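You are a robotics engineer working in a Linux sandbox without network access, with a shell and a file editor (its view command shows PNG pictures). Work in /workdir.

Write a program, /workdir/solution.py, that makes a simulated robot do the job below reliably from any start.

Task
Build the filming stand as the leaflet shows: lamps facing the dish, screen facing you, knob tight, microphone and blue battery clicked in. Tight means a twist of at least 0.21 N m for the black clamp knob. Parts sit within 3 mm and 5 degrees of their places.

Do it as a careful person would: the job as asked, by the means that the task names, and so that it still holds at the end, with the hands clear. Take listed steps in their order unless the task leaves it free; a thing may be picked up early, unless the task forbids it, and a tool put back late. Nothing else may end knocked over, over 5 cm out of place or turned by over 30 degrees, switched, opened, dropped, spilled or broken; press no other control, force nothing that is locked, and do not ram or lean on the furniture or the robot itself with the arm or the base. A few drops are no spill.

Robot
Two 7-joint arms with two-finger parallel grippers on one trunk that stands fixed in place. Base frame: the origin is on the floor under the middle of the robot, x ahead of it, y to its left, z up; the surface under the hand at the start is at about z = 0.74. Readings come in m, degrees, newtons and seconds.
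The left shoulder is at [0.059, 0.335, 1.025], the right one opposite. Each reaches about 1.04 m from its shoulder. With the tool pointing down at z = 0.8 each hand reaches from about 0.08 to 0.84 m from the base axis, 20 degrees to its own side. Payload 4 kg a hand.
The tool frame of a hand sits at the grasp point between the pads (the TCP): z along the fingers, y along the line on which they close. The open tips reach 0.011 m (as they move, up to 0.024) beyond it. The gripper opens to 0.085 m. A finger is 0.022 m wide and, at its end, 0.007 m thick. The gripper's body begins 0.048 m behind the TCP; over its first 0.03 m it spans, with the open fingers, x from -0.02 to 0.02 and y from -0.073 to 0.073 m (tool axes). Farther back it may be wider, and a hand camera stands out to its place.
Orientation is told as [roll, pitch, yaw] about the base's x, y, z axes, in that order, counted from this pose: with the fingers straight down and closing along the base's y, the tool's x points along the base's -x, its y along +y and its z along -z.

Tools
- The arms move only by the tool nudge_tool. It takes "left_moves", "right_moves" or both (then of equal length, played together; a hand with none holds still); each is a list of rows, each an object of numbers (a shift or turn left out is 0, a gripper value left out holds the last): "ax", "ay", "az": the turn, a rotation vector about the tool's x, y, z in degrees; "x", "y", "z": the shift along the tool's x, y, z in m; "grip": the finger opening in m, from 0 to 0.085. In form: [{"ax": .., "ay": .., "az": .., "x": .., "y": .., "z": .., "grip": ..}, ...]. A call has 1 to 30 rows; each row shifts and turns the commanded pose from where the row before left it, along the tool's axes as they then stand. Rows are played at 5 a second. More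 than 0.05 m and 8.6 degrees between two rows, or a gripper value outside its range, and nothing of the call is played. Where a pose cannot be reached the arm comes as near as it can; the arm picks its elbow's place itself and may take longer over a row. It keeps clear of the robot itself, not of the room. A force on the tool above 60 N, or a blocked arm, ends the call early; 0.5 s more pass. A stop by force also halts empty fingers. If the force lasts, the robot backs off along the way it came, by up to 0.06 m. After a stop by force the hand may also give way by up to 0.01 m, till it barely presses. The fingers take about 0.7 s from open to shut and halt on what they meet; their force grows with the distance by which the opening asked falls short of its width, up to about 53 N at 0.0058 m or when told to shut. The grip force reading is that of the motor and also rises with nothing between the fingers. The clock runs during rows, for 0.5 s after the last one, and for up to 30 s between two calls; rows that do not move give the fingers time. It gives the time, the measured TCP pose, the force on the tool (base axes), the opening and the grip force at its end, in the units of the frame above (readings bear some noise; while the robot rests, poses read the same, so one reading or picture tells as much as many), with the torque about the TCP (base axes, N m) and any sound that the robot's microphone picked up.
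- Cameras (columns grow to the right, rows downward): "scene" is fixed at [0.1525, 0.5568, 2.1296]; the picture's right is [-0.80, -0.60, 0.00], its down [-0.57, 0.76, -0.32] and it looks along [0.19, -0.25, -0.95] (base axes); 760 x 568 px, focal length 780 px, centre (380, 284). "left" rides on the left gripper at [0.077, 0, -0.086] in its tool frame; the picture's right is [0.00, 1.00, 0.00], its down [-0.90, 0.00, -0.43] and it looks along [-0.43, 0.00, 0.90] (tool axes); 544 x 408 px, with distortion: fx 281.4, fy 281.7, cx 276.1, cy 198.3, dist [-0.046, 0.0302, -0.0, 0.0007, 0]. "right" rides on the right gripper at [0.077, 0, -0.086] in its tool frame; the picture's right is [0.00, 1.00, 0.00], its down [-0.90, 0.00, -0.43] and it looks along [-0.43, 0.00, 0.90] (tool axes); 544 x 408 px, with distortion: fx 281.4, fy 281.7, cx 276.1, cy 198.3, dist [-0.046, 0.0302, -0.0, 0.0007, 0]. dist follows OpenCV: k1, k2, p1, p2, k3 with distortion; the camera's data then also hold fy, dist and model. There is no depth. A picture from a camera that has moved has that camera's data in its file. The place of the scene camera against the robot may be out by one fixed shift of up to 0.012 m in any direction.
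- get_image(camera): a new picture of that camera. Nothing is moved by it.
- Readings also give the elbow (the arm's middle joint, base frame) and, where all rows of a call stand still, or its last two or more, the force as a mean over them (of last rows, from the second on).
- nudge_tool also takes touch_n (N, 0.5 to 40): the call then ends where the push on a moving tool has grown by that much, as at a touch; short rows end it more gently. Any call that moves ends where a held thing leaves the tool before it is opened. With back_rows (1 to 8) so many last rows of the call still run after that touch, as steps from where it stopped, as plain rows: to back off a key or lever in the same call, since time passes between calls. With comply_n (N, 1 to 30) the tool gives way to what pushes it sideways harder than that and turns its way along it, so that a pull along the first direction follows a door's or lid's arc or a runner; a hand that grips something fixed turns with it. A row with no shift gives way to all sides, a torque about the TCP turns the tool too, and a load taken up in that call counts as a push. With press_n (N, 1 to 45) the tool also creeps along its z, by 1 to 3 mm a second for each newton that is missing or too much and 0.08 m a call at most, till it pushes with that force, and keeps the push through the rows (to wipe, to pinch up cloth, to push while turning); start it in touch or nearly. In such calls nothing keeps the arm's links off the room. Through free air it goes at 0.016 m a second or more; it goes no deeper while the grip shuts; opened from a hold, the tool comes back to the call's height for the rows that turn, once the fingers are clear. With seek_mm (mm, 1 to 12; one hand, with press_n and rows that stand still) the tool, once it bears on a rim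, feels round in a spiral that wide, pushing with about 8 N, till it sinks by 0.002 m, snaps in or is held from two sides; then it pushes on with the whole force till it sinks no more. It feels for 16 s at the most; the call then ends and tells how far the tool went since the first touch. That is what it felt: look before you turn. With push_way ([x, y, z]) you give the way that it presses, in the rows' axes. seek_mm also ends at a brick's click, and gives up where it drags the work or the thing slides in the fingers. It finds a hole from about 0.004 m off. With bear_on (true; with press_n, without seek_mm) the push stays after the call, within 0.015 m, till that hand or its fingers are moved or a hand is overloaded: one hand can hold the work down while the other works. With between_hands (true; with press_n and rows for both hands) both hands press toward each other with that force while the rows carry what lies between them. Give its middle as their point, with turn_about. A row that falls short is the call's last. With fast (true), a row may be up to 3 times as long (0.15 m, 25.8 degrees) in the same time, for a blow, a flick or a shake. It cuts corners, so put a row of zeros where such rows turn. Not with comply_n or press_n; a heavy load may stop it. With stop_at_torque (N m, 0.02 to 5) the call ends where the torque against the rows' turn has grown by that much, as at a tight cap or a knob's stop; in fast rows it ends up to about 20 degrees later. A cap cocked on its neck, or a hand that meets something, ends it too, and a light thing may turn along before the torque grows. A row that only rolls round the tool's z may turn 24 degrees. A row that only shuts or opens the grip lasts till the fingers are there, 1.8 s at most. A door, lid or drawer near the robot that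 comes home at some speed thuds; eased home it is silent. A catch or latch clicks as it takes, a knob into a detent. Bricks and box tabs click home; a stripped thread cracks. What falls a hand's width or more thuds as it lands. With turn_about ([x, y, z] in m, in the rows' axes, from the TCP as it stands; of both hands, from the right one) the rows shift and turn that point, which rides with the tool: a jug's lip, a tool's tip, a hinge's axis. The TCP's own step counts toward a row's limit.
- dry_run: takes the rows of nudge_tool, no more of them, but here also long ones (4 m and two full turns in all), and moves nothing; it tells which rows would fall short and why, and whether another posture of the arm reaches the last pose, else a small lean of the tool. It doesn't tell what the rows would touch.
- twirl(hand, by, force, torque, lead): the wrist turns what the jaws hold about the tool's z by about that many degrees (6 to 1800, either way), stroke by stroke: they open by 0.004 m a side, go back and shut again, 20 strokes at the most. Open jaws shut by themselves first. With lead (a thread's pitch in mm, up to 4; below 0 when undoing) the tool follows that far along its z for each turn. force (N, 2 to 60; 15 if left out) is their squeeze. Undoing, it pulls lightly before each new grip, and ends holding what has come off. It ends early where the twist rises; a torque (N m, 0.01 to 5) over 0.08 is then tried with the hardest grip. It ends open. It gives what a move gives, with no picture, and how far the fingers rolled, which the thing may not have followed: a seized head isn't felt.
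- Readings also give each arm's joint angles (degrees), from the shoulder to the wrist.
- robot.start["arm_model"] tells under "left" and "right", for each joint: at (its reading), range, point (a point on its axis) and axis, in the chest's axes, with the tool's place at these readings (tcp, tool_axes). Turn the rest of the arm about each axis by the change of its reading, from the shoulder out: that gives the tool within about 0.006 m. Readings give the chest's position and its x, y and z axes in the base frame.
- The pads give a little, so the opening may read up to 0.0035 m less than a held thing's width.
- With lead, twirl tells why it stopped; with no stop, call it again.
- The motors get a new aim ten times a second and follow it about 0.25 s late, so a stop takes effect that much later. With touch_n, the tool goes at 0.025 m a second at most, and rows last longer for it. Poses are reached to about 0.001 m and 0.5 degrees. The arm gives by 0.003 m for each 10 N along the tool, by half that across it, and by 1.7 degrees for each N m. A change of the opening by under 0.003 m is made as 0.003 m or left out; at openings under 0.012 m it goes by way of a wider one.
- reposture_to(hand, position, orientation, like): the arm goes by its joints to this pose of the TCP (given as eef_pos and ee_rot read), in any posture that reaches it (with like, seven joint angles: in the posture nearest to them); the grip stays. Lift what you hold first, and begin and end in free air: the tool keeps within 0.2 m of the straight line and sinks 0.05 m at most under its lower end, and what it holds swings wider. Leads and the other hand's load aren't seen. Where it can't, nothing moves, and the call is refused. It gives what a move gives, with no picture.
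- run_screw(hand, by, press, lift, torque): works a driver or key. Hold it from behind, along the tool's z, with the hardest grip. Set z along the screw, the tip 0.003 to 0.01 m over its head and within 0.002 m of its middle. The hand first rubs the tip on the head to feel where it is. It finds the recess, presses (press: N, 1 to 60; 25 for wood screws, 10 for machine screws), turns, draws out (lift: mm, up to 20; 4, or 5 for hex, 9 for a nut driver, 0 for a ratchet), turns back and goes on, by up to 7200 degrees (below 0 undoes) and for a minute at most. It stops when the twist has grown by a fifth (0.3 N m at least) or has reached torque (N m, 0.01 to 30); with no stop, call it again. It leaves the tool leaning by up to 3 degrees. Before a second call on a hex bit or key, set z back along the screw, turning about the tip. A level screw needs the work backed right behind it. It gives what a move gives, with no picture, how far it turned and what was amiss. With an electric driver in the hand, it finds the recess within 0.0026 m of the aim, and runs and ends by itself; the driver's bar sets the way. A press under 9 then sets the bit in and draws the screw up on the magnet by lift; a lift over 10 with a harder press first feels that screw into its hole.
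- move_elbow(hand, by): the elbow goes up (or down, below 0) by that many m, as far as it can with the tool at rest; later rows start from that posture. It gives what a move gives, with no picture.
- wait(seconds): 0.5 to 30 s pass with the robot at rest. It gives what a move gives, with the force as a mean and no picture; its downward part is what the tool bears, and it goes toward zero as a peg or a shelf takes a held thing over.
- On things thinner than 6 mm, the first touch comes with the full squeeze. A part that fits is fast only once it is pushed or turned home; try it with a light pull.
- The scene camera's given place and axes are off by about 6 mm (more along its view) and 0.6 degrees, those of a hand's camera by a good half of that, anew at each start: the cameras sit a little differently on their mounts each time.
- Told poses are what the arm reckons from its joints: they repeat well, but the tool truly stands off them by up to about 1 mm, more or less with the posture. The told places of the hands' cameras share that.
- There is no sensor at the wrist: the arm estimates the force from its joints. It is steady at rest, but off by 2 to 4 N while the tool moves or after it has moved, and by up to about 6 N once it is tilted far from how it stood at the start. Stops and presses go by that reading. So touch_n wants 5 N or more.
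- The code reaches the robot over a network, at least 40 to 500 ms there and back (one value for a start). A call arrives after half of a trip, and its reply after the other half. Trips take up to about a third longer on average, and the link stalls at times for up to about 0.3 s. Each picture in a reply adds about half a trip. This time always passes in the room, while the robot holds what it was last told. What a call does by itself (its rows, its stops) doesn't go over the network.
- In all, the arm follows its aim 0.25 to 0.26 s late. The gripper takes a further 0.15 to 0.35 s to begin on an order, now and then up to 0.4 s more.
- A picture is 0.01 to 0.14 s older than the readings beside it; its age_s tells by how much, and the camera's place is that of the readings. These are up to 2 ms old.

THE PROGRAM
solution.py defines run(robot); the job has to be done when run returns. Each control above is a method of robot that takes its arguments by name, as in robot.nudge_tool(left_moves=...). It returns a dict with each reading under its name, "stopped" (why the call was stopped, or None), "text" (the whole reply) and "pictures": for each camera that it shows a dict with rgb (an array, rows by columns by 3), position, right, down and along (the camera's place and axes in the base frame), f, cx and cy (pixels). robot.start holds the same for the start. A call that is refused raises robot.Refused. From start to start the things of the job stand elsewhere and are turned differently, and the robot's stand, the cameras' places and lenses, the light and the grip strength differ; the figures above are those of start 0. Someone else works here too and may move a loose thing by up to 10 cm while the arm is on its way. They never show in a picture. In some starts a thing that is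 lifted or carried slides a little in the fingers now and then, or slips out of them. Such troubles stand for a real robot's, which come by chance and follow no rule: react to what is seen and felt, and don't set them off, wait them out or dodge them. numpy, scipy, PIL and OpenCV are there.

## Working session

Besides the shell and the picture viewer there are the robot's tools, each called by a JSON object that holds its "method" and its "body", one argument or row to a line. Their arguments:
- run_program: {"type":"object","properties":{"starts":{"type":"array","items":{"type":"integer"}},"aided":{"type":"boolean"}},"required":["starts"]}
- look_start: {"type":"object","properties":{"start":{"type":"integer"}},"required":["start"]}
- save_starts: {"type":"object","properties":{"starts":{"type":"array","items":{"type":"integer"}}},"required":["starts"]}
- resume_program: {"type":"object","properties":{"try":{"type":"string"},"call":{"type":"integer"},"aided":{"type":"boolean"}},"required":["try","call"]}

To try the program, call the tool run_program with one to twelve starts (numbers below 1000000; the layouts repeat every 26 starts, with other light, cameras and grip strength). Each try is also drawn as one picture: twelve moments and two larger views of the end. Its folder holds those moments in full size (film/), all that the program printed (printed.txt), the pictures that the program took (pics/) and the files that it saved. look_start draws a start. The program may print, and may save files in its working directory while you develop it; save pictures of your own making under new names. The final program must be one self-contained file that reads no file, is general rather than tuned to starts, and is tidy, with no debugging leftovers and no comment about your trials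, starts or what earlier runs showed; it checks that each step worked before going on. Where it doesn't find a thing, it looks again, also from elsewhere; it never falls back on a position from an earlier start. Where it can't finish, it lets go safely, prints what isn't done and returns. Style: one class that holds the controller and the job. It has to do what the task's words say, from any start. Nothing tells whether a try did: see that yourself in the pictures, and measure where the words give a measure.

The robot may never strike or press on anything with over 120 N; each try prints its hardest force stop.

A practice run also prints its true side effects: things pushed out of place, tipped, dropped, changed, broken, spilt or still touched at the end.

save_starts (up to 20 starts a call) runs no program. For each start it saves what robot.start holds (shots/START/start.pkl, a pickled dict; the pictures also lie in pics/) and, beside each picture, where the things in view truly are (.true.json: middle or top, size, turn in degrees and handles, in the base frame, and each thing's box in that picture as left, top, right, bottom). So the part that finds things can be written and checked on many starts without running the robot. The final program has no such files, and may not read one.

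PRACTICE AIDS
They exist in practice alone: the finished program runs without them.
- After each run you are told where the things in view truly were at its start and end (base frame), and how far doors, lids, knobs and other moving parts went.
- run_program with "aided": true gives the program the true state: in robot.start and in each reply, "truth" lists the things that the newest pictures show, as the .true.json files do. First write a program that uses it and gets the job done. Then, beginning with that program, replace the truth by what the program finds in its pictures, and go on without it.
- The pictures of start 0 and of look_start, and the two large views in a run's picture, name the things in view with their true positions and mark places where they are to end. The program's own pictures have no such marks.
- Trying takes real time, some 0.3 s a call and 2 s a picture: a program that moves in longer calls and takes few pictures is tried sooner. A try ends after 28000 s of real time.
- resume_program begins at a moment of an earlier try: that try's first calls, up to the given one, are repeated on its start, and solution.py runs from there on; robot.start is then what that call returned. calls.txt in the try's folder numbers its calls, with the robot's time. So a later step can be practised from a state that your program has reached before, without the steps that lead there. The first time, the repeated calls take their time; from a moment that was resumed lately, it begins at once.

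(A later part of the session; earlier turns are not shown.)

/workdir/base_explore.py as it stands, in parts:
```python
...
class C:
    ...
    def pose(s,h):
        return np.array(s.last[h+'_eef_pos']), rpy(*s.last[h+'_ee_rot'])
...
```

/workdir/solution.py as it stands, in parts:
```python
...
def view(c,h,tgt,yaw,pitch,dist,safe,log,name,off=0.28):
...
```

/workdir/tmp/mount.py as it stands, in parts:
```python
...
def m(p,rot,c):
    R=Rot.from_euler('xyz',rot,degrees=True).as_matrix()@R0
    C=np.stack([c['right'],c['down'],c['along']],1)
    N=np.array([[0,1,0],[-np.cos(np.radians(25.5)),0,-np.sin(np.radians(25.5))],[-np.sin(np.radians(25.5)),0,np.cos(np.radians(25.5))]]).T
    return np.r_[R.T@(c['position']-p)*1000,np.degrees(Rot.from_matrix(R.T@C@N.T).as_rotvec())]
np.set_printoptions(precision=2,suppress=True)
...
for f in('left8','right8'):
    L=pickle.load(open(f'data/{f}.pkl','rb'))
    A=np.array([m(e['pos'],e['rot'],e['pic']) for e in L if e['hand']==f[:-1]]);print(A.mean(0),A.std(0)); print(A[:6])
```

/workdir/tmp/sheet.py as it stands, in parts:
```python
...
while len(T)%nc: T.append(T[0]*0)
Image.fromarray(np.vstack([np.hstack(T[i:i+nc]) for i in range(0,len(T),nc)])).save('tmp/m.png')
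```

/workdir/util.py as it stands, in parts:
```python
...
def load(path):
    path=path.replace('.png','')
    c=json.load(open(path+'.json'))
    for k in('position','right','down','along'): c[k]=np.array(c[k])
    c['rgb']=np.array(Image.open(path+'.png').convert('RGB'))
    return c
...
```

```bash
cd /workdir; cat > src/c_vision.py <<'E'


# ---------------------------------------------------------------------------------------------
# Pictures, and fitting the models to their edges.
# ---------------------------------------------------------------------------------------------

def camera_pose(picture):
    axes = np.stack([picture['right'], picture['down'], picture['along']], 1)
    return pose(Rotation.from_matrix(axes).as_matrix(), picture['position'])


def make_view(picture, hand=None, opening=0.085):
    """A picture with its camera; `told` is the camera's place as the robot gives it."""
    image = cv2.GaussianBlur(np.ascontiguousarray(picture['rgb']).astype(np.float32), (0, 0), 0.6)
    told = camera_pose(picture)
    return Record(image=image, told=told, camera=told, hand=hand, opening=opening, tool=None, blinds=box_set([]),
                  focal=np.array([picture['f'], picture.get('fy', picture['f'])]),
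                  centre=np.array([picture['cx'], picture['cy']]) - 0.5,
                  dist=np.array(picture.get('dist', [0] * 5), float), size=np.array(image.shape[1::-1]),
                  distances=None, colours=None)


def project(view, points):
    """Pixels of points, and their depths."""
    local = (points - view.camera[:3, 3]) @ view.camera[:3, :3]
    depth = local[..., 2]
    x, y = np.moveaxis(np.clip(local[..., :2] / np.maximum(depth, 1e-3)[..., None], -2, 2), -1, 0)
    k1, k2, p1, p2, k3 = view.dist
    r2 = x * x + y * y
    gain = 1 + r2 * (k1 + r2 * (k2 + r2 * k3))
    bent = np.stack([x * gain + 2 * p1 * x * y + p2 * (r2 + 2 * x * x),
                     y * gain + 2 * p2 * x * y + p1 * (r2 + 2 * y * y)], -1)
    return bent * view.focal + view.centre, depth


def in_picture(view, pixels, depth, border=3):
    return (depth > 0.02) & ((pixels > border) & (pixels < view.size - 1 - border)).all(-1)


def sampled(image, pixels):
    """Values of an image at an (n, m, 2) array of pixels."""
    pixels = pixels.astype(np.float32)
    return cv2.remap(image, pixels[..., 0], pixels[..., 1], cv2.INTER_LINEAR, borderMode=cv2.BORDER_REPLICATE)


def facing_weights(shape, eye):
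    """How well each edge sample should show from an eye (or eyes) given in the shape's frame."""
    sight = unit(eye[..., None, :] - shape.points)
    a, b = np.sum(sight * shape.normals[0], -1), np.sum(sight * shape.normals[1], -1)
    high, low = np.maximum(a, b), np.minimum(a, b)
    ridge = np.where(high > 0.03, np.where(np.abs(low) < 0.1, 0.5, 1.0), 0)
    return np.choose(shape.kinds, [ridge, 0.3 * (low > 0.15), 1.0 * (high * low < 0), 1.0 * (low > 0.15)])


def hidden(view, points, others):
    """Whether the hand or other things, given as (shape, pose), hide each point."""
    eye = view.camera[:3, 3]
    out = boxes_hide(view.blinds, eye, points, 0)
    if len(points):
        middle = points.mean(0)
        way, spread = middle - eye, np.linalg.norm(points - middle, axis=1).max()
        for shape, t in others:
            offset = apply(t, shape.middle) - eye
            nearest = np.clip(offset @ way / (way @ way), 0, 1) * way
            if np.linalg.norm(offset - nearest) < shape.radius + spread:
                out |= shape_hides(shape, t, eye, points)
    return out


def visible_edges(view, shape, t, others=()):
    """Indices and weights of the edge samples that a view shows."""
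    eye = view.camera[:3, 3]
    weights = facing_weights(shape, apply(inverse(t), eye))
    index = np.nonzero(weights)[0]
    points = apply(t, shape.points[index])
    keep = in_picture(view, *project(view, points))
    index, points = index[keep], points[keep]
    index = index[~hidden(view, points, [(shape, t), *others])]
    return index, weights[index]


def edge_frames(view, points, tangents):
    """Pixels of edge points, the edge's direction and normal there, and pixels per metre along it."""
    pixels = project(view, points)[0]
    step = project(view, points + tangents * 1e-4)[0] - pixels
    along = unit(step)
    return pixels, along, along[..., ::-1] * (-1, 1), np.linalg.norm(step, axis=-1) / 1e-4


def edge_offsets(view, pixels, along, normal, reach):
    """Distance along the normal to the likeliest edge in the picture, and how distinct that is (0 to 1)."""
    steps = np.arange(-np.ceil(reach) - 1.5, np.ceil(reach) + 1.6, 0.5)
    line = pixels[:, None] + steps[:, None] * normal[:, None]
    profile = sum(sampled(view.image, line + side * along[:, None]) for side in (-1.2, 0, 1.2)) / 3
    slope = np.linalg.norm(profile[:, 2:] - profile[:, :-2], axis=-1)
    level = profile[:, 1:-1].mean(-1)
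    before, here, after = slope[:, :-2], slope[:, 1:-1], slope[:, 2:]
    contrast = (here / (0.05 * level[:, 1:-1] + 3.5)) ** 2
    strength = np.where((here >= before) & (here > after), contrast / (1 + contrast), 0)
    places = steps[2:-2] + 0.25 * (before - after) / np.minimum(before - 2 * here + after, -1e-6)
    best = np.argmax(strength * (1 + 0.1 * np.log1p(contrast)) / (1 + (places / reach * 1.5) ** 2), axis=1)
    rows = np.arange(len(best))
    return np.where(strength[rows, best] > 0, places[rows, best], reach), strength[rows, best]


def edge_terms(view, shape, t, seen, reach):
    """For the seen edge samples: world points, gradient of their offset, offset, distinctness and length."""
    index, weights = seen
    points = apply(t, shape.points[index])
    pixels, along, normal, scale = edge_frames(view, points, shape.tangents[index] @ t[:3, :3].T)
    offsets, strength = edge_offsets(view, pixels, along, normal, reach)
    gradient = np.stack([np.sum((project(view, points + e * 1e-5)[0] - pixels) * normal, 1) for e in np.eye(3)], 1) / 1e-5
    return Record(points=points, gradient=gradient, offsets=offsets, strength=strength, pixels=pixels,
                  normal=normal, lengths=weights * scale * shape.lengths[index])


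def robust_weights(terms, reach):
    return np.minimum(terms.lengths / 4, 1) * terms.strength / (1 + (terms.offsets / (0.3 * reach)) ** 2) ** 2


def motion_rows(terms, about):
    return np.hstack([np.cross(terms.points - about, terms.gradient), terms.gradient])
E
cat > fitdims.py <<'E'
import pickle,sys
exec(open('src/a_geometry.py').read()); exec(open('src/c_vision.py').read())
from PIL import Image
np.set_printoptions(precision=2,suppress=True,linewidth=150)
def draw(img,view,shape,t,others=(),col=(0,255,0),z=1,off=(0,0)):
    idx,w=visible_edges(view,shape,t,others)
    P=apply(t,shape.points[idx]);T=shape.tangents[idx]@t[:3,:3].T*shape.lengths[idx][:,None]*0.22
    a=(project(view,P-T)[0]-off+0.5)*z-0.5;b=(project(view,P+T)[0]-off+0.5)*z-0.5
    for p,q in zip(a,b): cv2.line(img,tuple((p*16).astype(int)),tuple((q*16).astype(int)),col,1,cv2.LINE_AA,4)
def sheet(views,shape,t,name='tmp/m.png',size=380,nc=4,others=(),zoom=1.0):
    T=[]
    for k,v in enumerate(views):
        tt=t[k] if isinstance(t,list) else t
        px=project(v,apply(tt,shape.corners))[0];c=(px.min(0)+px.max(0))/2;r=min((px.max(0)-px.min(0)).max()/2*1.15/zoom,272);z=size/(2*r)
        M=np.array([[z,0,(-(c[0]-r)+0.5)*z-0.5],[0,z,(-(c[1]-r)+0.5)*z-0.5]])
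        img=cv2.warpAffine(v.image,M,(size,size),flags=cv2.INTER_CUBIC).clip(0,255).astype(np.uint8)
        draw(img,v,shape,tt,others,z=z,off=c-r);T.append(img[::-1,::-1])
    while len(T)%nc:T.append(T[0]*0)
    Image.fromarray(np.vstack([np.hstack(T[i:i+nc]) for i in range(0,len(T),nc)])).save(name)
def fit(views,build,dims,free,t,corr=None,fit_cam=False,dof=range(6),jit=(0.0003,0.0004),reaches=(8,6,5,4,3,3,2,2,2,2),others=(),prior=1.5):
    """bundle: object pose, free dims, shared camera correction, per view jitter"""
    dims=dict(dims);d0=dict(dims);corr=np.eye(4) if corr is None else corr;J=[np.zeros(6) for v in views];n=len(free);N=12+n+6*len(views)
    for reach in reaches:
        sh=build(**dims);D=[]
        for k in free:
            s2=build(**{**dims,k:dims[k]+0.01});a=sh.lines.reshape(-1,6);b=s2.lines.reshape(-1,6)
            if a.shape==b.shape and np.abs(a-b).max()<1e-4: dl=b-a
            else:
                from scipy.spatial import cKDTree
                dd,m=cKDTree(b).query(a);dl=np.where(dd[:,None]<1e-4,b[m]-a,0)
            dl=dl.reshape(-1,2,3)[sh.line]/0.01;D.append(dl[:,0]*(1-sh.share[:,None])+dl[:,1]*sh.share[:,None])
        H=np.zeros((N,N));g=np.zeros(N);res=[]
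        for i,v in enumerate(views):
            v.camera=twisted(v.told@corr,J[i],v.told[:3,3])
            seen=visible_edges(v,sh,t,others)
            if len(seen[0])<3: continue
            e=edge_terms(v,sh,t,seen,reach);w=robust_weights(e,reach)/0.5**2*0.3
            A=np.zeros((len(w),N));A[:,:6]=motion_rows(e,t[:3,3]);C=-motion_rows(e,v.camera[:3,3]);R=v.camera[:3,:3]
            A[:,6:9]=C[:,:3]@R;A[:,9:12]=C[:,3:]@R;A[:,12+n+6*i:18+n+6*i]=C
            for k in range(n):A[:,12+k]=np.sum(e.gradient*(D[k][seen[0]]@t[:3,:3].T),1)
            H+=A.T@(A*w[:,None]);g+=A.T@(w*e.offsets);res.append(e.offsets[e.strength>0.5])
        P=np.ones(N)*1e14;x0=np.zeros(N)
        for k in dof:P[k]=1/0.3**2 if k<3 else 1/0.02**2
        if fit_cam:P[6:9]=1/0.02**2;P[9:12]=1/0.005**2
        P[12:12+n]=1/prior**2;x0[12:12+n]=[dims[k]-d0[k] for k in free]
        P[12+n:]=np.tile([1/jit[0]**2]*3+[1/jit[1]**2]*3,len(views));x0[12+n:]=np.concatenate(J)
        H+=np.diag(P);x=np.linalg.solve(H,g-P*x0)
        t=twisted(t,x[:6],t[:3,3]);corr=corr@twisted(np.eye(4),x[6:12],np.zeros(3))
        for k in range(n):dims[free[k]]+=x[12+k]
        for i in range(len(views)):J[i]=J[i]+x[12+n+6*i:18+n+6*i]
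    sd=np.sqrt(np.diag(np.linalg.inv(H)))
    print('pose',t[:3,3]*1000,Rotation.from_matrix(t[:3,:3]).as_euler('xyz',degrees=True),'medres %.2f'%np.median(np.abs(np.concatenate(res))),'jit',np.std(J,0)*1000)
    if fit_cam:print('corr',np.degrees(Rotation.from_matrix(corr[:3,:3]).as_rotvec()),corr[:3,3]*1000,'sd',np.degrees(sd[6:9]),sd[9:12]*1000)
    print(' '.join(f'{k}={dims[k]:.2f}'+('?' if sd[12+i]>0.3 else '') for i,k in enumerate(free)))
    return dims,t,corr,J
def views_of(f,names,hand):
    out=[]
    for e in pickle.load(open(f'data/{f}.pkl','rb')):
        if e['name'] in names and e['hand']==hand:
            v=make_view(e['pic'],hand);v.e=e
            tool=pose(Rotation.from_euler('xyz',e['rot'],degrees=True).as_matrix()@np.diag([-1.,1,-1]),e['pos']);v.tool=tool
            v.blinds=placed(box_set([as_box(block(28,40,-70,14,0,s*60)) for s in(-1,1)]+[as_box(block(44,150,-100,-45))]),tool) if e['width']>0.08 else box_set([])
            out.append(v)
    return out
E
cat > tmp/fb.py <<'E'
from fitdims import *
def base(W,D,T,cy,co,ci,ch,ky,kw,kd,kiw,kid,kh,mx,my,mw,md,miw,mid,mh,px,py,pw,pd,piw,pid,ph,sx,sy,so,si,sh,ry,ro,ri,rh):
    B=[block(W,D,0,T),block(co,co,T,ch,0,cy),block(kw,kd,T,kh,0,ky),block(mw,md,T,mh,mx,my),block(pw,pd,T,ph,px,py)]+[block(so,so,T,sh,s*sx,sy) for s in(-1,1)]
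    P=[block(ci,ci,T,99,0,cy),block(kiw,kid,T,99,0,ky),block(miw,mid,T,99,mx,my),block(piw,pid,T,99,px,py)]+[block(si,si,T,99,s*sx,sy) for s in(-1,1)]
    return make_shape('base',B,P,[lathe([(ro,T),(ro,rh),(ri,rh),(ri,T)],y=ry)],step=3)
d=dict(W=244,D=200,T=10,cy=70,co=31,ci=21,ch=65,ky=26,kw=117,kd=12,kiw=111,kid=5,kh=24,mx=-77.6,my=72,mw=68,md=18,miw=61,mid=10,mh=30,px=77,py=72,pw=64,pd=28,piw=57,pid=21,ph=30.5,sx=102,sy=-30,so=23,si=15,sh=35,ry=-30,ro=24,ri=21,rh=15)
if __name__=='__main__':
    V=views_of('left8',('base','basec'),'left')
    t=at(567,-20,740,-95)
    _,t,c,_=fit(V,base,d,[],t,fit_cam=True,dof=(2,3,4),reaches=(14,12,10,8,6))
    d,t,c,J=fit(V,base,d,[k for k in d if k not in('W','D')],t,c,fit_cam=True,dof=(2,3,4),reaches=(8,6,5,5,4,4,3,3,2,2,2,2),prior=3)
    pickle.dump(c,open('data/corr_left8.pkl','wb'))
    sheet([V[i] for i in(0,1,3,9)],base(**d),t,size=700,nc=2)
E
python3 tmp/fb.py
```

```text
pose [567.93 -20.27 740.  ] [ -0.     0.   -95.47] medres 1.37 jit [0.09 0.06 0.14 0.64 0.78 1.34]
corr [1.1  1.04 0.53] [-1.85  3.19 -0.3 ] sd [0.04 0.06 0.1 ] [0.24 0.21 0.14]

pose [567.65 -20.29 740.  ] [ -0.     0.   -95.27] medres 0.47 jit [0.08 0.07 0.06 0.61 0.53 0.25]
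corr [0.85 0.77 0.24] [ 0.53  2.11 -0.79] sd [0.05 0.06 0.1 ] [0.26 0.45 0.76]
T=9.96? cy=69.11 co=29.32 ci=19.89 ch=65.31? ky=25.73 kw=114.57? kd=13.03 kiw=113.04? kid=4.49 kh=23.41? mx=-77.61 my=72.49 mw=65.83 md=17.89 miw=64.95? mid=10.08 mh=29.18? px=76.78 py=72.20 pw=59.60 pd=24.70 piw=59.49 pid=24.47 ph=31.60? sx=101.11 sy=-30.64 so=23.22 si=16.61 sh=35.22? ry=-29.10 ro=24.03 ri=21.26 rh=15.89?
```

View /workdir/tmp/m.png

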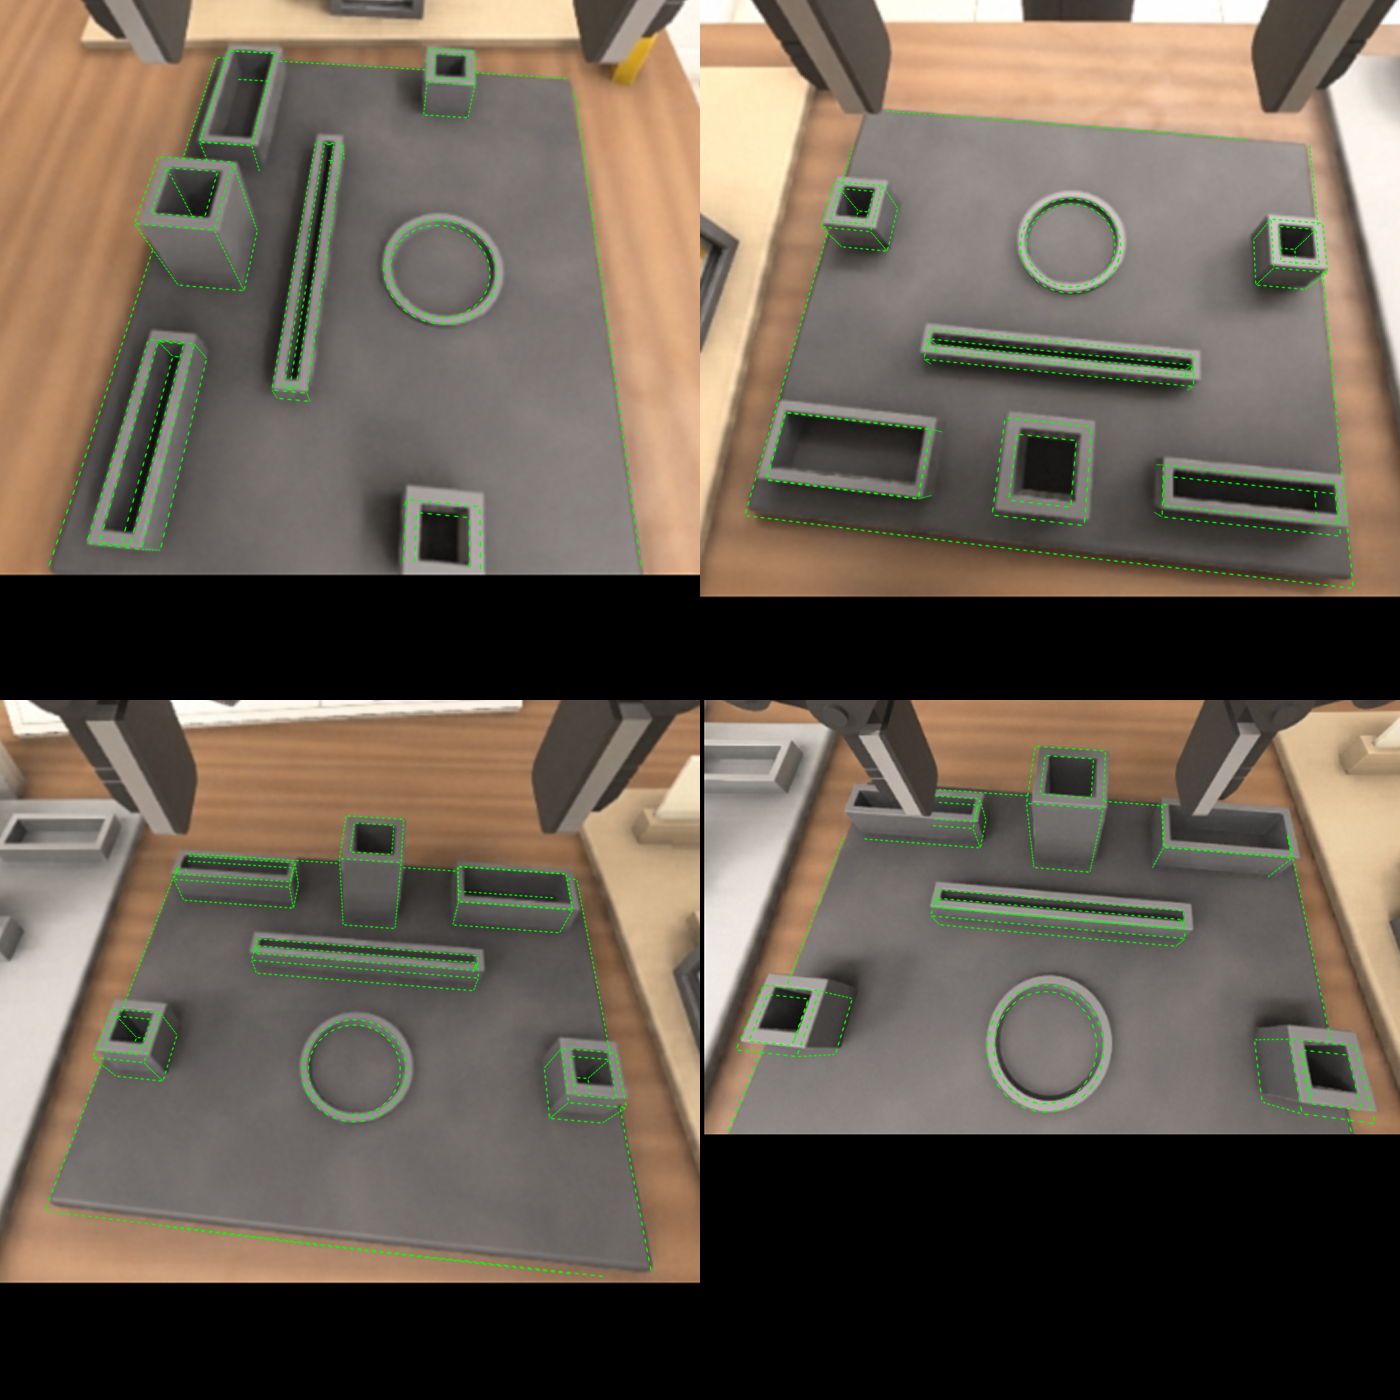

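```bash
cd /workdir; python3 - <<'E'
s=open('src/a_geometry.py').read()
s=s.replace('''def make_shape(paint, blocks=(), pockets=(), lathes=(), patches=(), step=2.5):
    edges''','''def within(points, boxes):
    inside = np.zeros(len(points), bool)
    for low, high in boxes:
        inside |= ((points > low) & (points < high)).all(1)
    return inside


def lit_sides(middles, normal, other, kind, blocks, rims_above):
    """For each edge the way onto its brighter side, where that is known: a rim outshines its pocket."""
    lit = np.zeros_like(middles)
    for a, b in ((normal, other), (other, normal)):
        rim = within(middles + 0.3 * (b - a), blocks) & ~within(middles + 0.3 * (a - b), blocks)
        rim |= (a[:, 2] > 0.9) & (middles[:, 2] > rims_above)
        lit[rim & (kind == RIDGE)] = -b[rim & (kind == RIDGE)]
    return lit


def make_shape(paint, blocks=(), pockets=(), lathes=(), patches=(), step=2.5, rims_above=np.inf):
    edges''')
s=s.replace("        within = lambda p, boxes: np.any([((p > lo) & (p < hi)).all(1) for lo, hi in boxes] or [p[:, 0] > 1e9], 0)\n","")
s=s.replace("        skin=np.vstack([s[0] for s in skin]) * MM,","        lit=lit_sides((start + end) / 2, normal, other, kind, blocks, rims_above)[line],\n        skin=np.vstack([s[0] for s in skin]) * MM,")
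open('src/a_geometry.py','w').write(s)
s=open('src/c_vision.py').read()
s=s.replace("def edge_offsets(view, pixels, along, normal, reach):","def edge_offsets(view, pixels, along, normal, reach, rising):")
s=s.replace("""    slope = np.linalg.norm(profile[:, 2:] - profile[:, :-2], axis=-1)
""","""    change = profile[:, 2:] - profile[:, :-2]
    slope = np.linalg.norm(change, axis=-1) * np.where(change.sum(-1) * rising[:, None] < 0, 0.1, 1)
""")
s=s.replace("""    offsets, strength = edge_offsets(view, pixels, along, normal, reach)
""","")
s=s.replace("""    return Record(points=points, gradient""","""    rising = np.sum(gradient * (shape.lit[index] @ t[:3, :3].T), 1)
    offsets, strength = edge_offsets(view, pixels, along, normal, reach, rising)
    return Record(points=points, gradient""")
open('src/c_vision.py','w').write(s)
s=open('fitdims.py').read()
s=s.replace("prior=1.5):","prior=1.5,fit_k=False):").replace("N=12+n+6*len(views)","N=12+n+6*len(views)+5;K=np.zeros(5)")
s=s.replace("            H+=A.T@","""            u=(e.pixels-v.centre);A[:,-5]=u[:,0]*e.normal[:,0];A[:,-4]=u[:,1]*e.normal[:,1];A[:,-3:-1]=e.normal;A[:,-1]=np.sum(u*e.normal,1)*np.sum(u*u,1)/281**2
            H+=A.T@""")
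s=s.replace("P[12+n:]=","P[12+n:-5]=").replace("x0[12+n:]=np.concatenate(J)","x0[12+n:-5]=np.concatenate(J)\n        if fit_k:P[-5:]=1/np.array([0.02,0.02,5,5,0.02])**2")
s=s.replace("        t=twisted(t,x[:6]","""        K+=x[-5:]
        for v in views: v.focal=v.focal*(1+x[-5:-3]);v.centre=v.centre+x[-3:-1];v.dist=v.dist+[x[-1],0,0,0,0]
        t=twisted(t,x[:6]""")
s=s.replace("    if fit_cam:print(","    if fit_k:print('K',(K*[100,100,1,1,100]),'sd',sd[-5:]*[100,100,1,1,100])\n    if fit_cam:print(")
open('fitdims.py','w').write(s)
s=open('tmp/fb.py').read()
s=s.replace("step=3)","step=3,rims_above=T+1)")
s=s.replace("fit_cam=True,dof=(2,3,4),reaches=(14,12,10,8,6))","fit_cam=True,dof=(2,3,4),reaches=(16,16,14,14,12,12,10,10,8,6))")
s=s.replace("    sheet(","    fit(V,base,d,[k for k in d if k not in('W','D')],t,c,fit_cam=True,dof=(2,3,4),reaches=(4,4,3,3,2,2,2,2),prior=3,fit_k=True)\n    sheet(")
open('tmp/fb.py','w').write(s)
E
python3 tmp/fb.py
```

```text
pose [567.89 -20.55 740.  ] [  0.    -0.   -95.41] medres 0.54 jit [0.09 0.12 0.2  0.46 0.38 0.65]
corr [0.4  0.21 0.15] [ 3.84 -1.62 -2.1 ] sd [0.03 0.05 0.1 ] [0.22 0.19 0.14]

pose [567.79 -20.54 740.  ] [  0.    -0.   -95.37] medres 0.14 jit [0.03 0.05 0.03 0.27 0.21 0.11]
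corr [0.22 0.21 0.17] [ 3.82 -1.51 -4.06] sd [0.03 0.05 0.1 ] [0.22 0.41 0.72]
T=11.43? cy=69.89 co=30.22 ci=20.57 ch=62.99? ky=25.83 kw=118.67 kd=12.69 kiw=111.21 kid=4.99 kh=26.95? mx=-78.24 my=71.97 mw=68.60 md=17.76 miw=61.18 mid=9.91 mh=32.90? px=78.14 py=72.00 pw=64.59 pd=28.74 piw=57.10 pid=20.94 ph=32.92? sx=100.19 sy=-30.26 so=24.54 si=15.04 sh=37.86? ry=-30.12 ro=26.04 ri=22.45 rh=17.11?
pose [567.84 -20.54 740.  ] [  0.    -0.   -95.37] medres 0.14 jit [0.03 0.04 0.03 0.2  0.19 0.11]
K [-0.1  -0.11 -0.12 -0.09  0.  ] sd [0.23 0.2  0.24 0.71 0.1 ]
corr [0.25 0.2  0.18] [ 3.77 -1.03 -4.71] sd [0.09 0.06 0.1 ] [0.24 0.51 0.86]
T=12.44? cy=69.91 co=30.22 ci=20.57 ch=63.95? ky=25.83 kw=118.70 kd=12.69 kiw=111.23 kid=4.99 kh=27.92? mx=-78.25 my=71.97 mw=68.60 md=17.76 miw=61.19 mid=9.91 mh=33.87? px=78.15 py=72.00 pw=64.60 pd=28.75 piw=57.11 pid=20.94 ph=33.89? sx=100.20 sy=-30.27 so=24.54 si=15.04 sh=38.83? ry=-30.14 ro=26.05 ri=22.45 rh=18.07?
```

```bash
cd /workdir; cat > tmp/ortho.py <<'E'
from fitdims import *
def ortho(v,x0,x1,y0,y1,z,res=0.5):
    X,Y=np.meshgrid(np.arange(x1,x0,-res),np.arange(y1,y0,-res),indexing='ij')
    px,d=project(v,np.stack([X,Y,X*0+z],-1)*MM);im=sampled(v.image,px).clip(0,255).astype(np.uint8)
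    for x in range(x0,x1,50): cv2.putText(im,str(x),(0,int((x1-x)/res)),0,0.4,(255,0,0));im[int((x1-x)/res)-1,::4]=(255,0,0)
    for y in range(y0,y1,50): cv2.putText(im,str(y),(int((y1-y)/res),12),0,0.4,(255,0,0));im[::4,int((y1-y)/res)-1]=(255,0,0)
    return im
if __name__=='__main__':
    c=pickle.load(open('data/corr_left8.pkl','rb'))
    l=views_of('left8',('tray',),'left')[0];l.camera=l.told@c
    r=views_of('right8',('tray',),'right')[2]
    Image.fromarray(np.hstack([ortho(l,400,750,100,500,765),ortho(r,400,750,-500,-150,760)])).save('tmp/m.png')
E
python3 tmp/ortho.py
```

```text
(no output)
```

View /workdir/tmp/m.png

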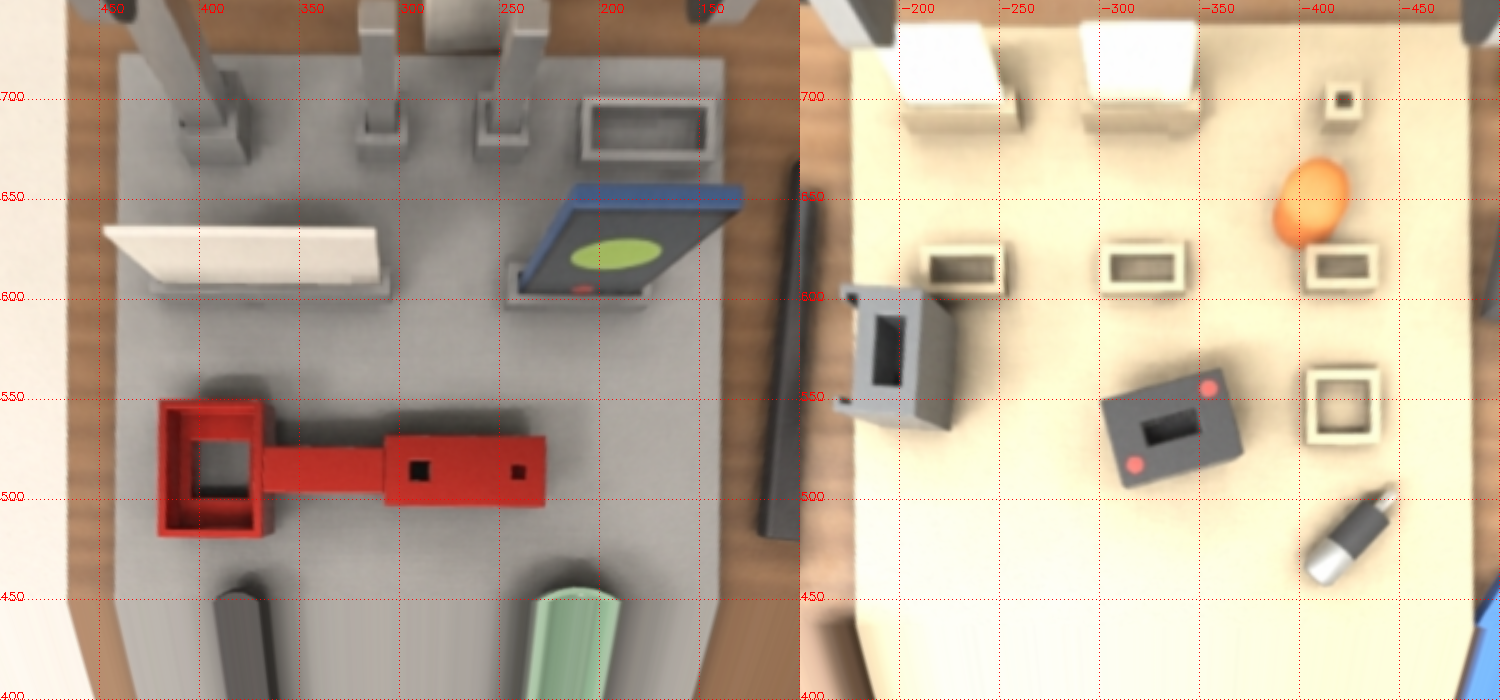

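```bash
cd /workdir; cat > tmp/ft.py <<'E'
from fitdims import *
def holders(paint,W,D,T,H):
    B=[block(W,D,0,T)]+[block(w+2*wall,d+2*wall,T,h,x,y) for x,y,w,d,h,wall in H]
    P=[block(w,d,T,99,x,y) for x,y,w,d,h,wall in H]
    return make_shape(paint,B,P,step=3,rims_above=T+1)
def rt(W,D,T,wall,by,x1,x2,x3,my,sy,dw,dd,dh,mi,mh,yw,yd,yh,bw,bd,bh,si,sh):
    return holders('beige',W,D,T,[(x1,by,dw,dd,dh,wall),(x2,by,dw,dd,dh,wall),(x3,by,mi,mi,mh,wall),(x1,my,yw,yd,yh,wall),(x2,my,yw,yd,yh,wall),(x3,my,bw,bd,bh,wall),(x3,sy,si,si,sh,wall)])
dr=dict(W=310,D=310,T=10,wall=5,by=115,x1=-100,x2=-10,x3=90,my=35,sy=-35,dw=50,dd=6,dh=22,mi=8,mh=22,yw=32,yd=14,yh=20,bw=26,bd=12,bh=20,si=27,sh=18)
def lt(W,D,T,wall,by,my,cx,s1,s2,px,kx,mx,ci,ch,si,sh,pw,pd,ph,kw,kd,kh,mw,md,mh):
    return holders('tray',W,D,T,[(cx,by,ci,ci,ch,wall),(s1,by,si,si,sh,wall),(s2,by,si,si,sh,wall),(px,by,pw,pd,ph,wall),(kx,my,kw,kd,kh,wall),(mx,my,mw,md,mh,wall)])
dl=dict(W=310,D=310,T=10,wall=4,by=115,my=35,cx=-105,s1=-20,s2=40,px=115,kx=-75,mx=80,ci=22,ch=30,si=16,sh=25,pw=58,pd=22,ph=25,kw=112,kd=6,kh=22,mw=62,md=11,mh=25)
if __name__=='__main__':
    V=views_of('right8',('tray','wind','diff','mic','camera'),'right')
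    t=at(580,-331,740,-90)
    _,t,c,_=fit(V,rt,dr,[],t,fit_cam=True,dof=(2,3,4),reaches=(16,16,14,14,12,12,10,10,8,6))
    d,t,c,J=fit(V,rt,dr,[k for k in dr if k not in('T',)],t,c,fit_cam=True,dof=(2,3,4),reaches=(8,6,5,5,4,4,3,3,2,2,2,2),prior=3)
    pickle.dump(c,open('data/corr_right8.pkl','wb'))
    sheet([V[-3]],rt(**d),t,'tmp/a.png',size=700,nc=1,zoom=1.3)
    from tmp.fb import base,d as db
    db.update(T=12,kh=29,mh=35,ph=35,sh=40,rh=19,sx=100,ro=26,ri=22.5,so=24.5,pw=64.6,pd=28.6,mx=-78,px=78,kw=118.6,kd=12.6,co=30.2,ci=20.5)
    V=views_of('left8',('base','basec'),'left');c=pickle.load(open('data/corr_left8.pkl','rb'))
    d,t,c,J=fit(V,base,db,[k for k in db if k not in('W','D','ch')],at(567.8,-20.5,740,-95.4),c,fit_cam=True,dof=(2,3,4),reaches=(5,5,4,4,3,3,2,2,2,2),prior=3)
    pickle.dump(c,open('data/corr_left8.pkl','wb'))
    V=views_of('left8',('tray','stalks','card','monitor','boom','knob','dish','column','base'),'left')
    t=at(573,290,740,-91)
    O=[(make_shape('a',[block(*s)]),at(*p)) for s,p in (((110,4,0,80),(610,365,750,-91)),((60,9,0,115),(608,210,750,-91)),((20,20,0,170),(690,394,750,-91)),((14,14,0,90),(689,309,750,-91)),((14,14,0,90),(688,249,750,-91)))]
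    _,t,_,_=fit(V,lt,dl,[],t,c,dof=(2,3,4),reaches=(12,10,10,8,6),others=O)
    d,t,_,J=fit(V,lt,dl,[k for k in dl if k not in('T',)],t,c,dof=(2,3,4),reaches=(8,6,5,5,4,4,3,3,2,2,2,2),prior=3,others=O)
    sheet([V[-2]],lt(**d),t,'tmp/b.png',size=700,nc=1,others=O,zoom=1.3)
    Image.fromarray(np.hstack([np.array(Image.open(f'tmp/{k}.png')) for k in 'ab'])).save('tmp/m.png')
E
python3 tmp/ft.py
```

```text
pose [ 578.73 -330.83  740.  ] [  0.    -0.   -89.65] medres 0.88 jit [0.25 0.18 0.22 1.24 1.56 1.47]
corr [0.6  0.   0.15] [ 1.27 -0.77  1.24] sd [0.02 0.04 0.04] [0.15 0.12 0.11]

pose [ 582.98 -329.79  740.  ] [  0.   -0.  -89.9] medres 0.17 jit [0.04 0.05 0.05 0.46 0.16 0.26]
corr [-0.03 -0.24  0.28] [ 2.43 -2.78 -0.63] sd [0.02 0.04 0.04] [0.14 0.14 0.2 ]
W=317.51? D=317.67? wall=4.80 by=109.93 x1=-99.72 x2=-9.90 x3=89.95 my=30.01 sy=-39.86 dw=48.07 dd=4.23 dh=24.79 mi=8.08 mh=24.78 yw=32.08 yd=14.10 yh=20.25 bw=26.12 bd=12.14 bh=20.34 si=27.08 sh=19.82
pose [567.87 -20.54 740.  ] [  0.    -0.   -95.37] medres 0.14 jit [0.03 0.03 0.03 0.16 0.18 0.11]
corr [0.22 0.21 0.18] [ 3.83 -0.57 -5.87] sd [0.03 0.05 0.1 ] [0.22 0.2  0.19]
T=13.50 cy=69.90 co=30.23 ci=20.58 ky=25.83 kw=118.71 kd=12.69 kiw=111.24 kid=4.99 kh=28.96 mx=-78.26 my=71.97 mw=68.61 md=17.76 miw=61.20 mid=9.91 mh=34.92 px=78.16 py=72.00 pw=64.61 pd=28.75 piw=57.11 pid=20.95 ph=34.93 sx=100.22 sy=-30.29 so=24.55 si=15.05 sh=39.87 ry=-30.15 ro=26.05 ri=22.45 rh=19.11
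pose [572.15 290.62 740.  ] [  0.    0.  -90.8] medres 1.14 jit [0.15 0.22 0.23 1.37 0.98 1.72]

pose [574.26 290.31 740.  ] [  0.    -0.   -90.52] medres 0.21 jit [0.04 0.05 0.04 0.58 0.2  0.17]
W=317.73 D=317.85 wall=4.81 by=115.11 my=35.27 cx=-104.93 s1=-19.94 s2=40.13 px=115.12 kx=-74.96 mx=80.18 ci=21.78 ch=35.71? si=16.19 sh=30.14 pw=58.08 pd=22.21 ph=22.30 kw=110.60? kd=4.78 kh=21.13 mw=62.28 md=11.51 mh=24.96
```

View /workdir/tmp/m.png

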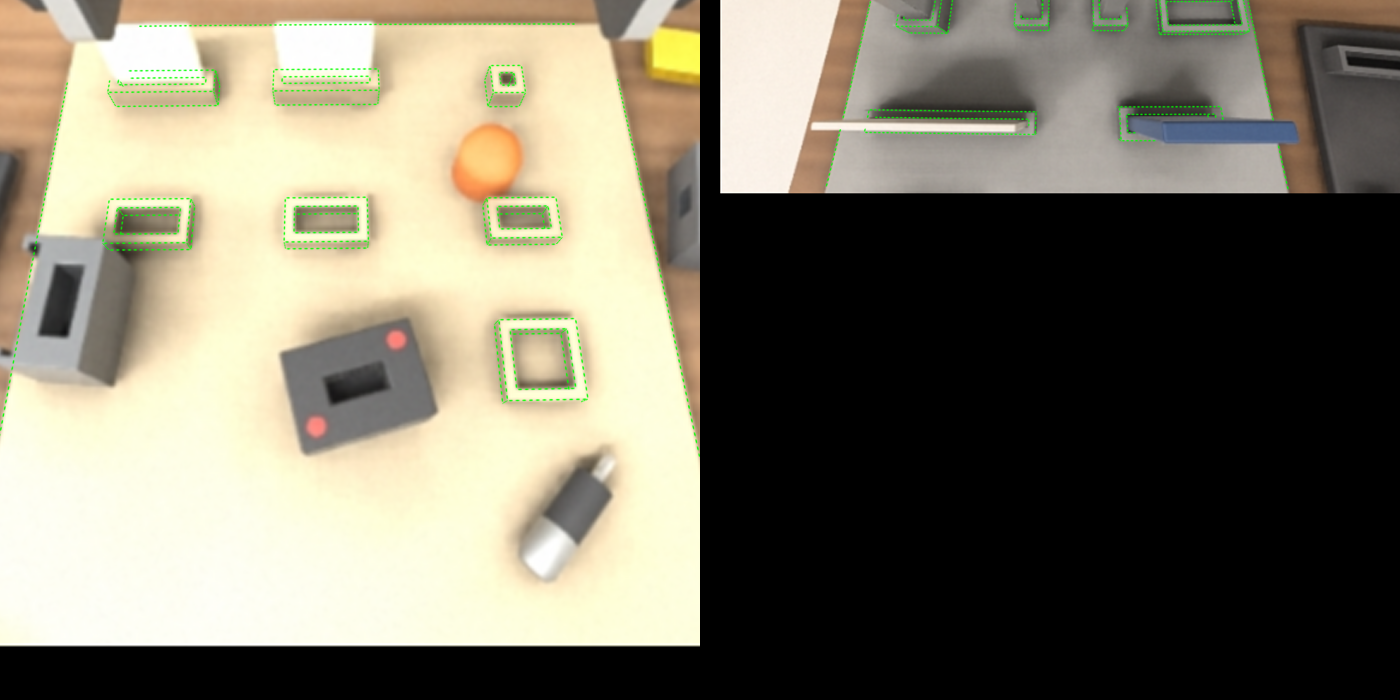

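```bash
cd /workdir; cat > tmp/fp.py <<'E'
from fitdims import *
def head(W,D,H,fy,sy,sw,lw,fz,lz,pw,pd,py,pz,hw,hy,hz,ledw,ledh,ledz):
    return make_shape('grey',[block(W,D,0,H)],[np.array([[-sw/2,sy,fz],[sw/2,fy,99]]),np.array([[-lw/2,-30,lz],[lw/2,fy,99]]),block(pw,pd,pz,99,0,py),block(hw,hw,-1,hz,0,hy)],patches=[patch((0,fy,ledz),(ledw/2,0,0),(0,0,ledh/2),'led')],step=2)
dh=dict(W=56,D=36,H=50,fy=-10,sy=-15,sw=49,lw=42,fz=4,lz=5,pw=31,pd=13,py=4,pz=26,hw=15,hy=4,hz=20,ledw=42,ledh=36,ledz=28)
def camera(W,D,H,z0,pw,pd,pz,lr,dx,dy,dr):
    return make_shape('black',[block(W,D,z0,H)],[block(pw,pd,pz,99)],[lathe([(0,0),(lr,0),(lr,z0)],cores=[(lr,0,z0)])],[patch((s*dx,s*dy,H+0.5),(dr,0,0),(0,dr,0),'red',True) for s in(-1,1)],step=2)
dc=dict(W=56,D=40,H=46,z0=12,pw=25,pd=11,pz=24,lr=12,dx=21,dy=13,dr=3.5)
def mic(pr,pz,pc,r,z1,r2,z2,z3,r3):
    return make_shape('black',lathes=[lathe([(0,0),(pr-1.2,0),(pr,pc),(pr,pz),(r,pz),(r,z1),(r2,z2),(r3,z3),(0,z3)],['steel']*3+['black']*2+['steel']*3,cores=[(pr,0,pz),(r,pz,z2)])],step=2)
dm=dict(pr=3,pz=14,pc=2,r=9,z1=40,r2=9,z2=56,z3=60,r3=6)
def wind(r,z1,r2,z2,r3,H):
    return make_shape('orange',lathes=[lathe([(0,0),(r,0),(r,z1),(r2,z2),(r3,H),(0,H)],cores=[(r,0,z1)])],step=2)
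dw=dict(r=16,z1=29,r2=13,z2=33.5,r3=8,H=36)
def knob(r,z0,H,hr,nr):
    return make_shape('black',lathes=[lathe([(0,0),(nr,0),(nr,z0),(r,z0),(r,H),(hr,H),(hr,H-3)],cores=[(r,z0,H)])],step=2)
dk=dict(r=15,z0=6,H=20,hr=4,nr=9)
def dish(r,ri,H,r1,z1,ri1,zi1):
    return make_shape('green',lathes=[lathe([(0,0),(20,0),(r1,z1),(r,H),(ri,H),(ri1,zi1),(20,5)],cores=[])],step=2)
dd=dict(r=33,ri=30,H=26,r1=31,z1=14,ri1=28,zi1=14)
def boom(H,tw,t0,t1,aw,az0,az1,cw,cd,cy,ch,iw,id_,iz,ww,wd,sw,sy,mw,my):
    return make_shape('red',[block(tw,t1-t0,0,H,0,(t0+t1)/2),np.array([[-aw/2,cy+cd/2,az0],[aw/2,t0,az1]]),block(cw,cd,0,ch,0,cy)],[block(iw,id_,iz,99,0,cy),block(ww,wd,-1,99,0,cy),block(sw,sw,-1,99,0,sy),block(20.4,20.4,-1,26,0,sy),block(mw,mw,16,99,0,my)],step=2.5)
db=dict(H=32,tw=34,t0=16.5,t1=92.5,aw=22,az0=18,az1=31.5,cw=66,cd=50,cy=-67.5,ch=31,iw=58,id_=42,iz=12,ww=29,wd=29,sw=10,sy=32.5,mw=7,my=80.5)
def box(W,D,H): return make_shape('a',[block(W,D,0,H)],step=2)
def column(W,H,r,top):
    return make_shape('steel',[block(W,W,0,H)],lathes=[lathe([(r,H),(r,top-1),(r-1,top),(0,top)],cores=[(r,H,top)])],step=2)
def monitor(W,D,H,gz,gw,gh,rz,rr):
    return make_shape('navy',[block(W,D,0,H)],patches=[patch((0,-D/2,gz),(gw,0,0),(0,0,gh),'lime',True),patch((0,-D/2,rz),(rr,0,0),(0,0,rr),'red',True)],step=2)
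cr=pickle.load(open('data/corr_right8.pkl','rb'));cl=pickle.load(open('data/corr_left8.pkl','rb'))
S=[]
def go(name,f,names,build,d,fixed,t,dof=(2,3,4),show=(0,1),r0=(12,12,10,10,8,6),sel=None):
    print('==',name);h='left' if f=='left8' else 'right';c=cl if h=='left' else cr
    V=views_of(f,names,h)
    if sel: V=[V[i] for i in sel]
    _,t,_,_=fit(V,build,d,[],t,c,dof=dof,reaches=r0)
    d,t,_,J=fit(V,build,d,[k for k in d if k not in fixed],t,c,dof=dof,reaches=(8,6,5,5,4,4,3,3,2,2,2,2),prior=3)
    sheet([V[i] for i in show],build(**d),t,'tmp/a.png',size=330,nc=len(show));S.append(np.array(Image.open('tmp/a.png')))
    return d,t
def finish(nc=6):
    T=[t for s in S for t in np.split(s,s.shape[1]//330,1)]
    while len(T)%nc:T.append(T[0]*0)
    Image.fromarray(np.vstack([np.hstack(T[i:i+nc]) for i in range(0,len(T),nc)])).save('tmp/m.png')
if __name__=='__main__':
    import io,contextlib
    go('head','right8',('head',),head,dh,('hw','hy','hz'),at(562,-205,750,176),show=(0,1))
    go('headl','right8',('headl',),head,dh,('W','D','H'),at(615,-528,758,-13)@pose(turn(EX,90))@at(0,0,-25),show=(1,2),dof=range(6))
    go('camera','right8',('camera',),camera,dc,(),at(528,-333,750,-75),show=(0,2))
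    go('mic','right8',('mic',),mic,dm,(),at(481,-424,759,141)@pose(turn(EY,90))@at(0,0,-32),dof=range(6),show=(0,2),r0=(25,20,16,12,10,8,6))
    go('wind','right8',('wind',),wind,dw,('H',),at(641,-403,750),show=(0,))
    go('blue','right8',('blue',),box,dict(W=24,D=10,H=34),(),at(442,-510,745,-25)@pose(turn(EY,90)@turn(EZ,90))@at(0,0,-17),dof=range(6),show=(0,1),r0=(25,20,16,12,10,8,6))
    go('knob','left8',('knob',),knob,dk,(),at(440,378,750),show=(0,),r0=(30,25,20,16,12,10,8,6))
    go('dish','left8',('dish',),dish,dd,(),at(424,214,750),show=(0,))
    go('boom','left8',('boom','knob'),boom,db,(),at(514,323,750,179),show=(0,1,2))
    go('column','left8',('column','card'),column,dict(W=20,H=170,r=4,top=186),(),at(690,394,750,-91),show=(1,))
    go('monitor','left8',('monitor','stalks','tray'),monitor,dict(W=60,D=9,H=115,gz=65,gw=18,gh=18,rz=17,rr=5),(),at(608,210,750,-91),show=(0,))
    finish()
E
python3 tmp/fp.py | grep -v '^$' | awk '/^==/{n=0} /^pose/{n++; if(n==1) next} {print}' | cut -c1-330
```

```text
== head
pose [ 562.24 -205.03  750.  ] [  0.     0.   176.04] medres 0.19 jit [0.02 0.02 0.01 0.17 0.15 0.1 ]
W=55.51 D=35.62 H=49.93 fy=-10.15 sy=-15.29 sw=49.16 lw=41.03 fz=4.56? lz=7.04? pw=31.11 pd=12.96 py=4.92 pz=28.29? ledw=44.32 ledh=40.22? ledz=27.81
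== headl
pose [ 620.31 -503.61  757.51] [ 89.73  -0.26 -12.47] medres 0.14 jit [0.04 0.02 0.01 0.24 0.54 0.02]
fy=-9.81 sy=-14.60? sw=48.30? lw=41.52? fz=4.00? lz=5.00? pw=31.41? pd=12.34? py=5.29 pz=26.00? hw=13.74? hy=3.88 hz=20.00? ledw=42.00? ledh=36.00? ledz=28.00?
== camera
pose [ 528.12 -332.85  750.  ] [  0.    -0.   -75.22] medres 0.28 jit [0.   0.01 0.   0.11 0.09 0.16]
W=55.27 D=39.31 H=47.20? z0=12.22? pw=24.79 pd=11.08 pz=25.30? lr=12.00? dx=19.88 dy=12.12 dr=3.41
== mic
pose [ 500.28 -445.09  760.04] [-106.16   88.9    30.24] medres 0.13 jit [0.01 0.01 0.   0.13 0.08 0.07]
pr=2.98 pz=13.90 pc=2.78? r=8.81 z1=39.75 r2=9.02 z2=56.16? z3=58.90 r3=6.92
== wind
pose [ 641.26 -402.76  750.  ] [-0.   -0.   10.93] medres 0.14 jit [0.01 0.01 0.   0.15 0.1  0.04]
r=15.89 z1=24.72? r2=13.92 z2=31.28? r3=9.58
== blue
pose [ 425.63 -501.1   745.43] [89.39  0.15 57.38] medres 0.14 jit [0.01 0.01 0.01 0.06 0.08 0.06]
W=23.53 D=9.35 H=33.43
== knob
pose [439.19 381.51 750.  ] [ -0.    -0.   109.97] medres 0.18 jit [0.01 0.01 0.   0.06 0.06 0.06]
r=15.29 z0=5.79? H=20.05? hr=4.25 nr=9.00?
== dish
pose [424.64 213.26 750.  ] [-0.    0.   -0.53] medres 0.07 jit [0.01 0.01 0.01 0.12 0.15 0.08]
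r=33.05 ri=29.95 H=26.19? r1=31.03 z1=12.15? ri1=28.00? zi1=14.00?
== boom
pose [514.85 323.44 750.  ] [ -0.    0.  179.5] medres 0.22 jit [0.02 0.03 0.04 0.18 0.17 0.17]
H=31.49 tw=33.86 t0=16.11? t1=92.98? aw=21.70 az0=16.47 az1=31.27 cw=66.06 cd=49.58 cy=-67.54? ch=31.55 iw=57.74 id_=41.79 iz=13.22 ww=29.32 wd=29.57 sw=9.76 sy=32.88? mw=6.89 my=80.07?
== column
pose [691.23 394.32 750.  ] [  0.     0.   -91.21] medres 0.28 jit [0.01 0.   0.01 0.02 0.1  0.01]
W=19.71 H=169.87? r=3.84 top=185.98?
== monitor
pose [608.83 209.62 750.  ] [  0.    -0.   -90.48] medres 0.19 jit [0.01 0.02 0.01 0.18 0.05 0.02]
W=59.02 D=8.88 H=114.56? gz=68.58? gw=18.03 gh=17.79 rz=20.21? rr=5.30?
```

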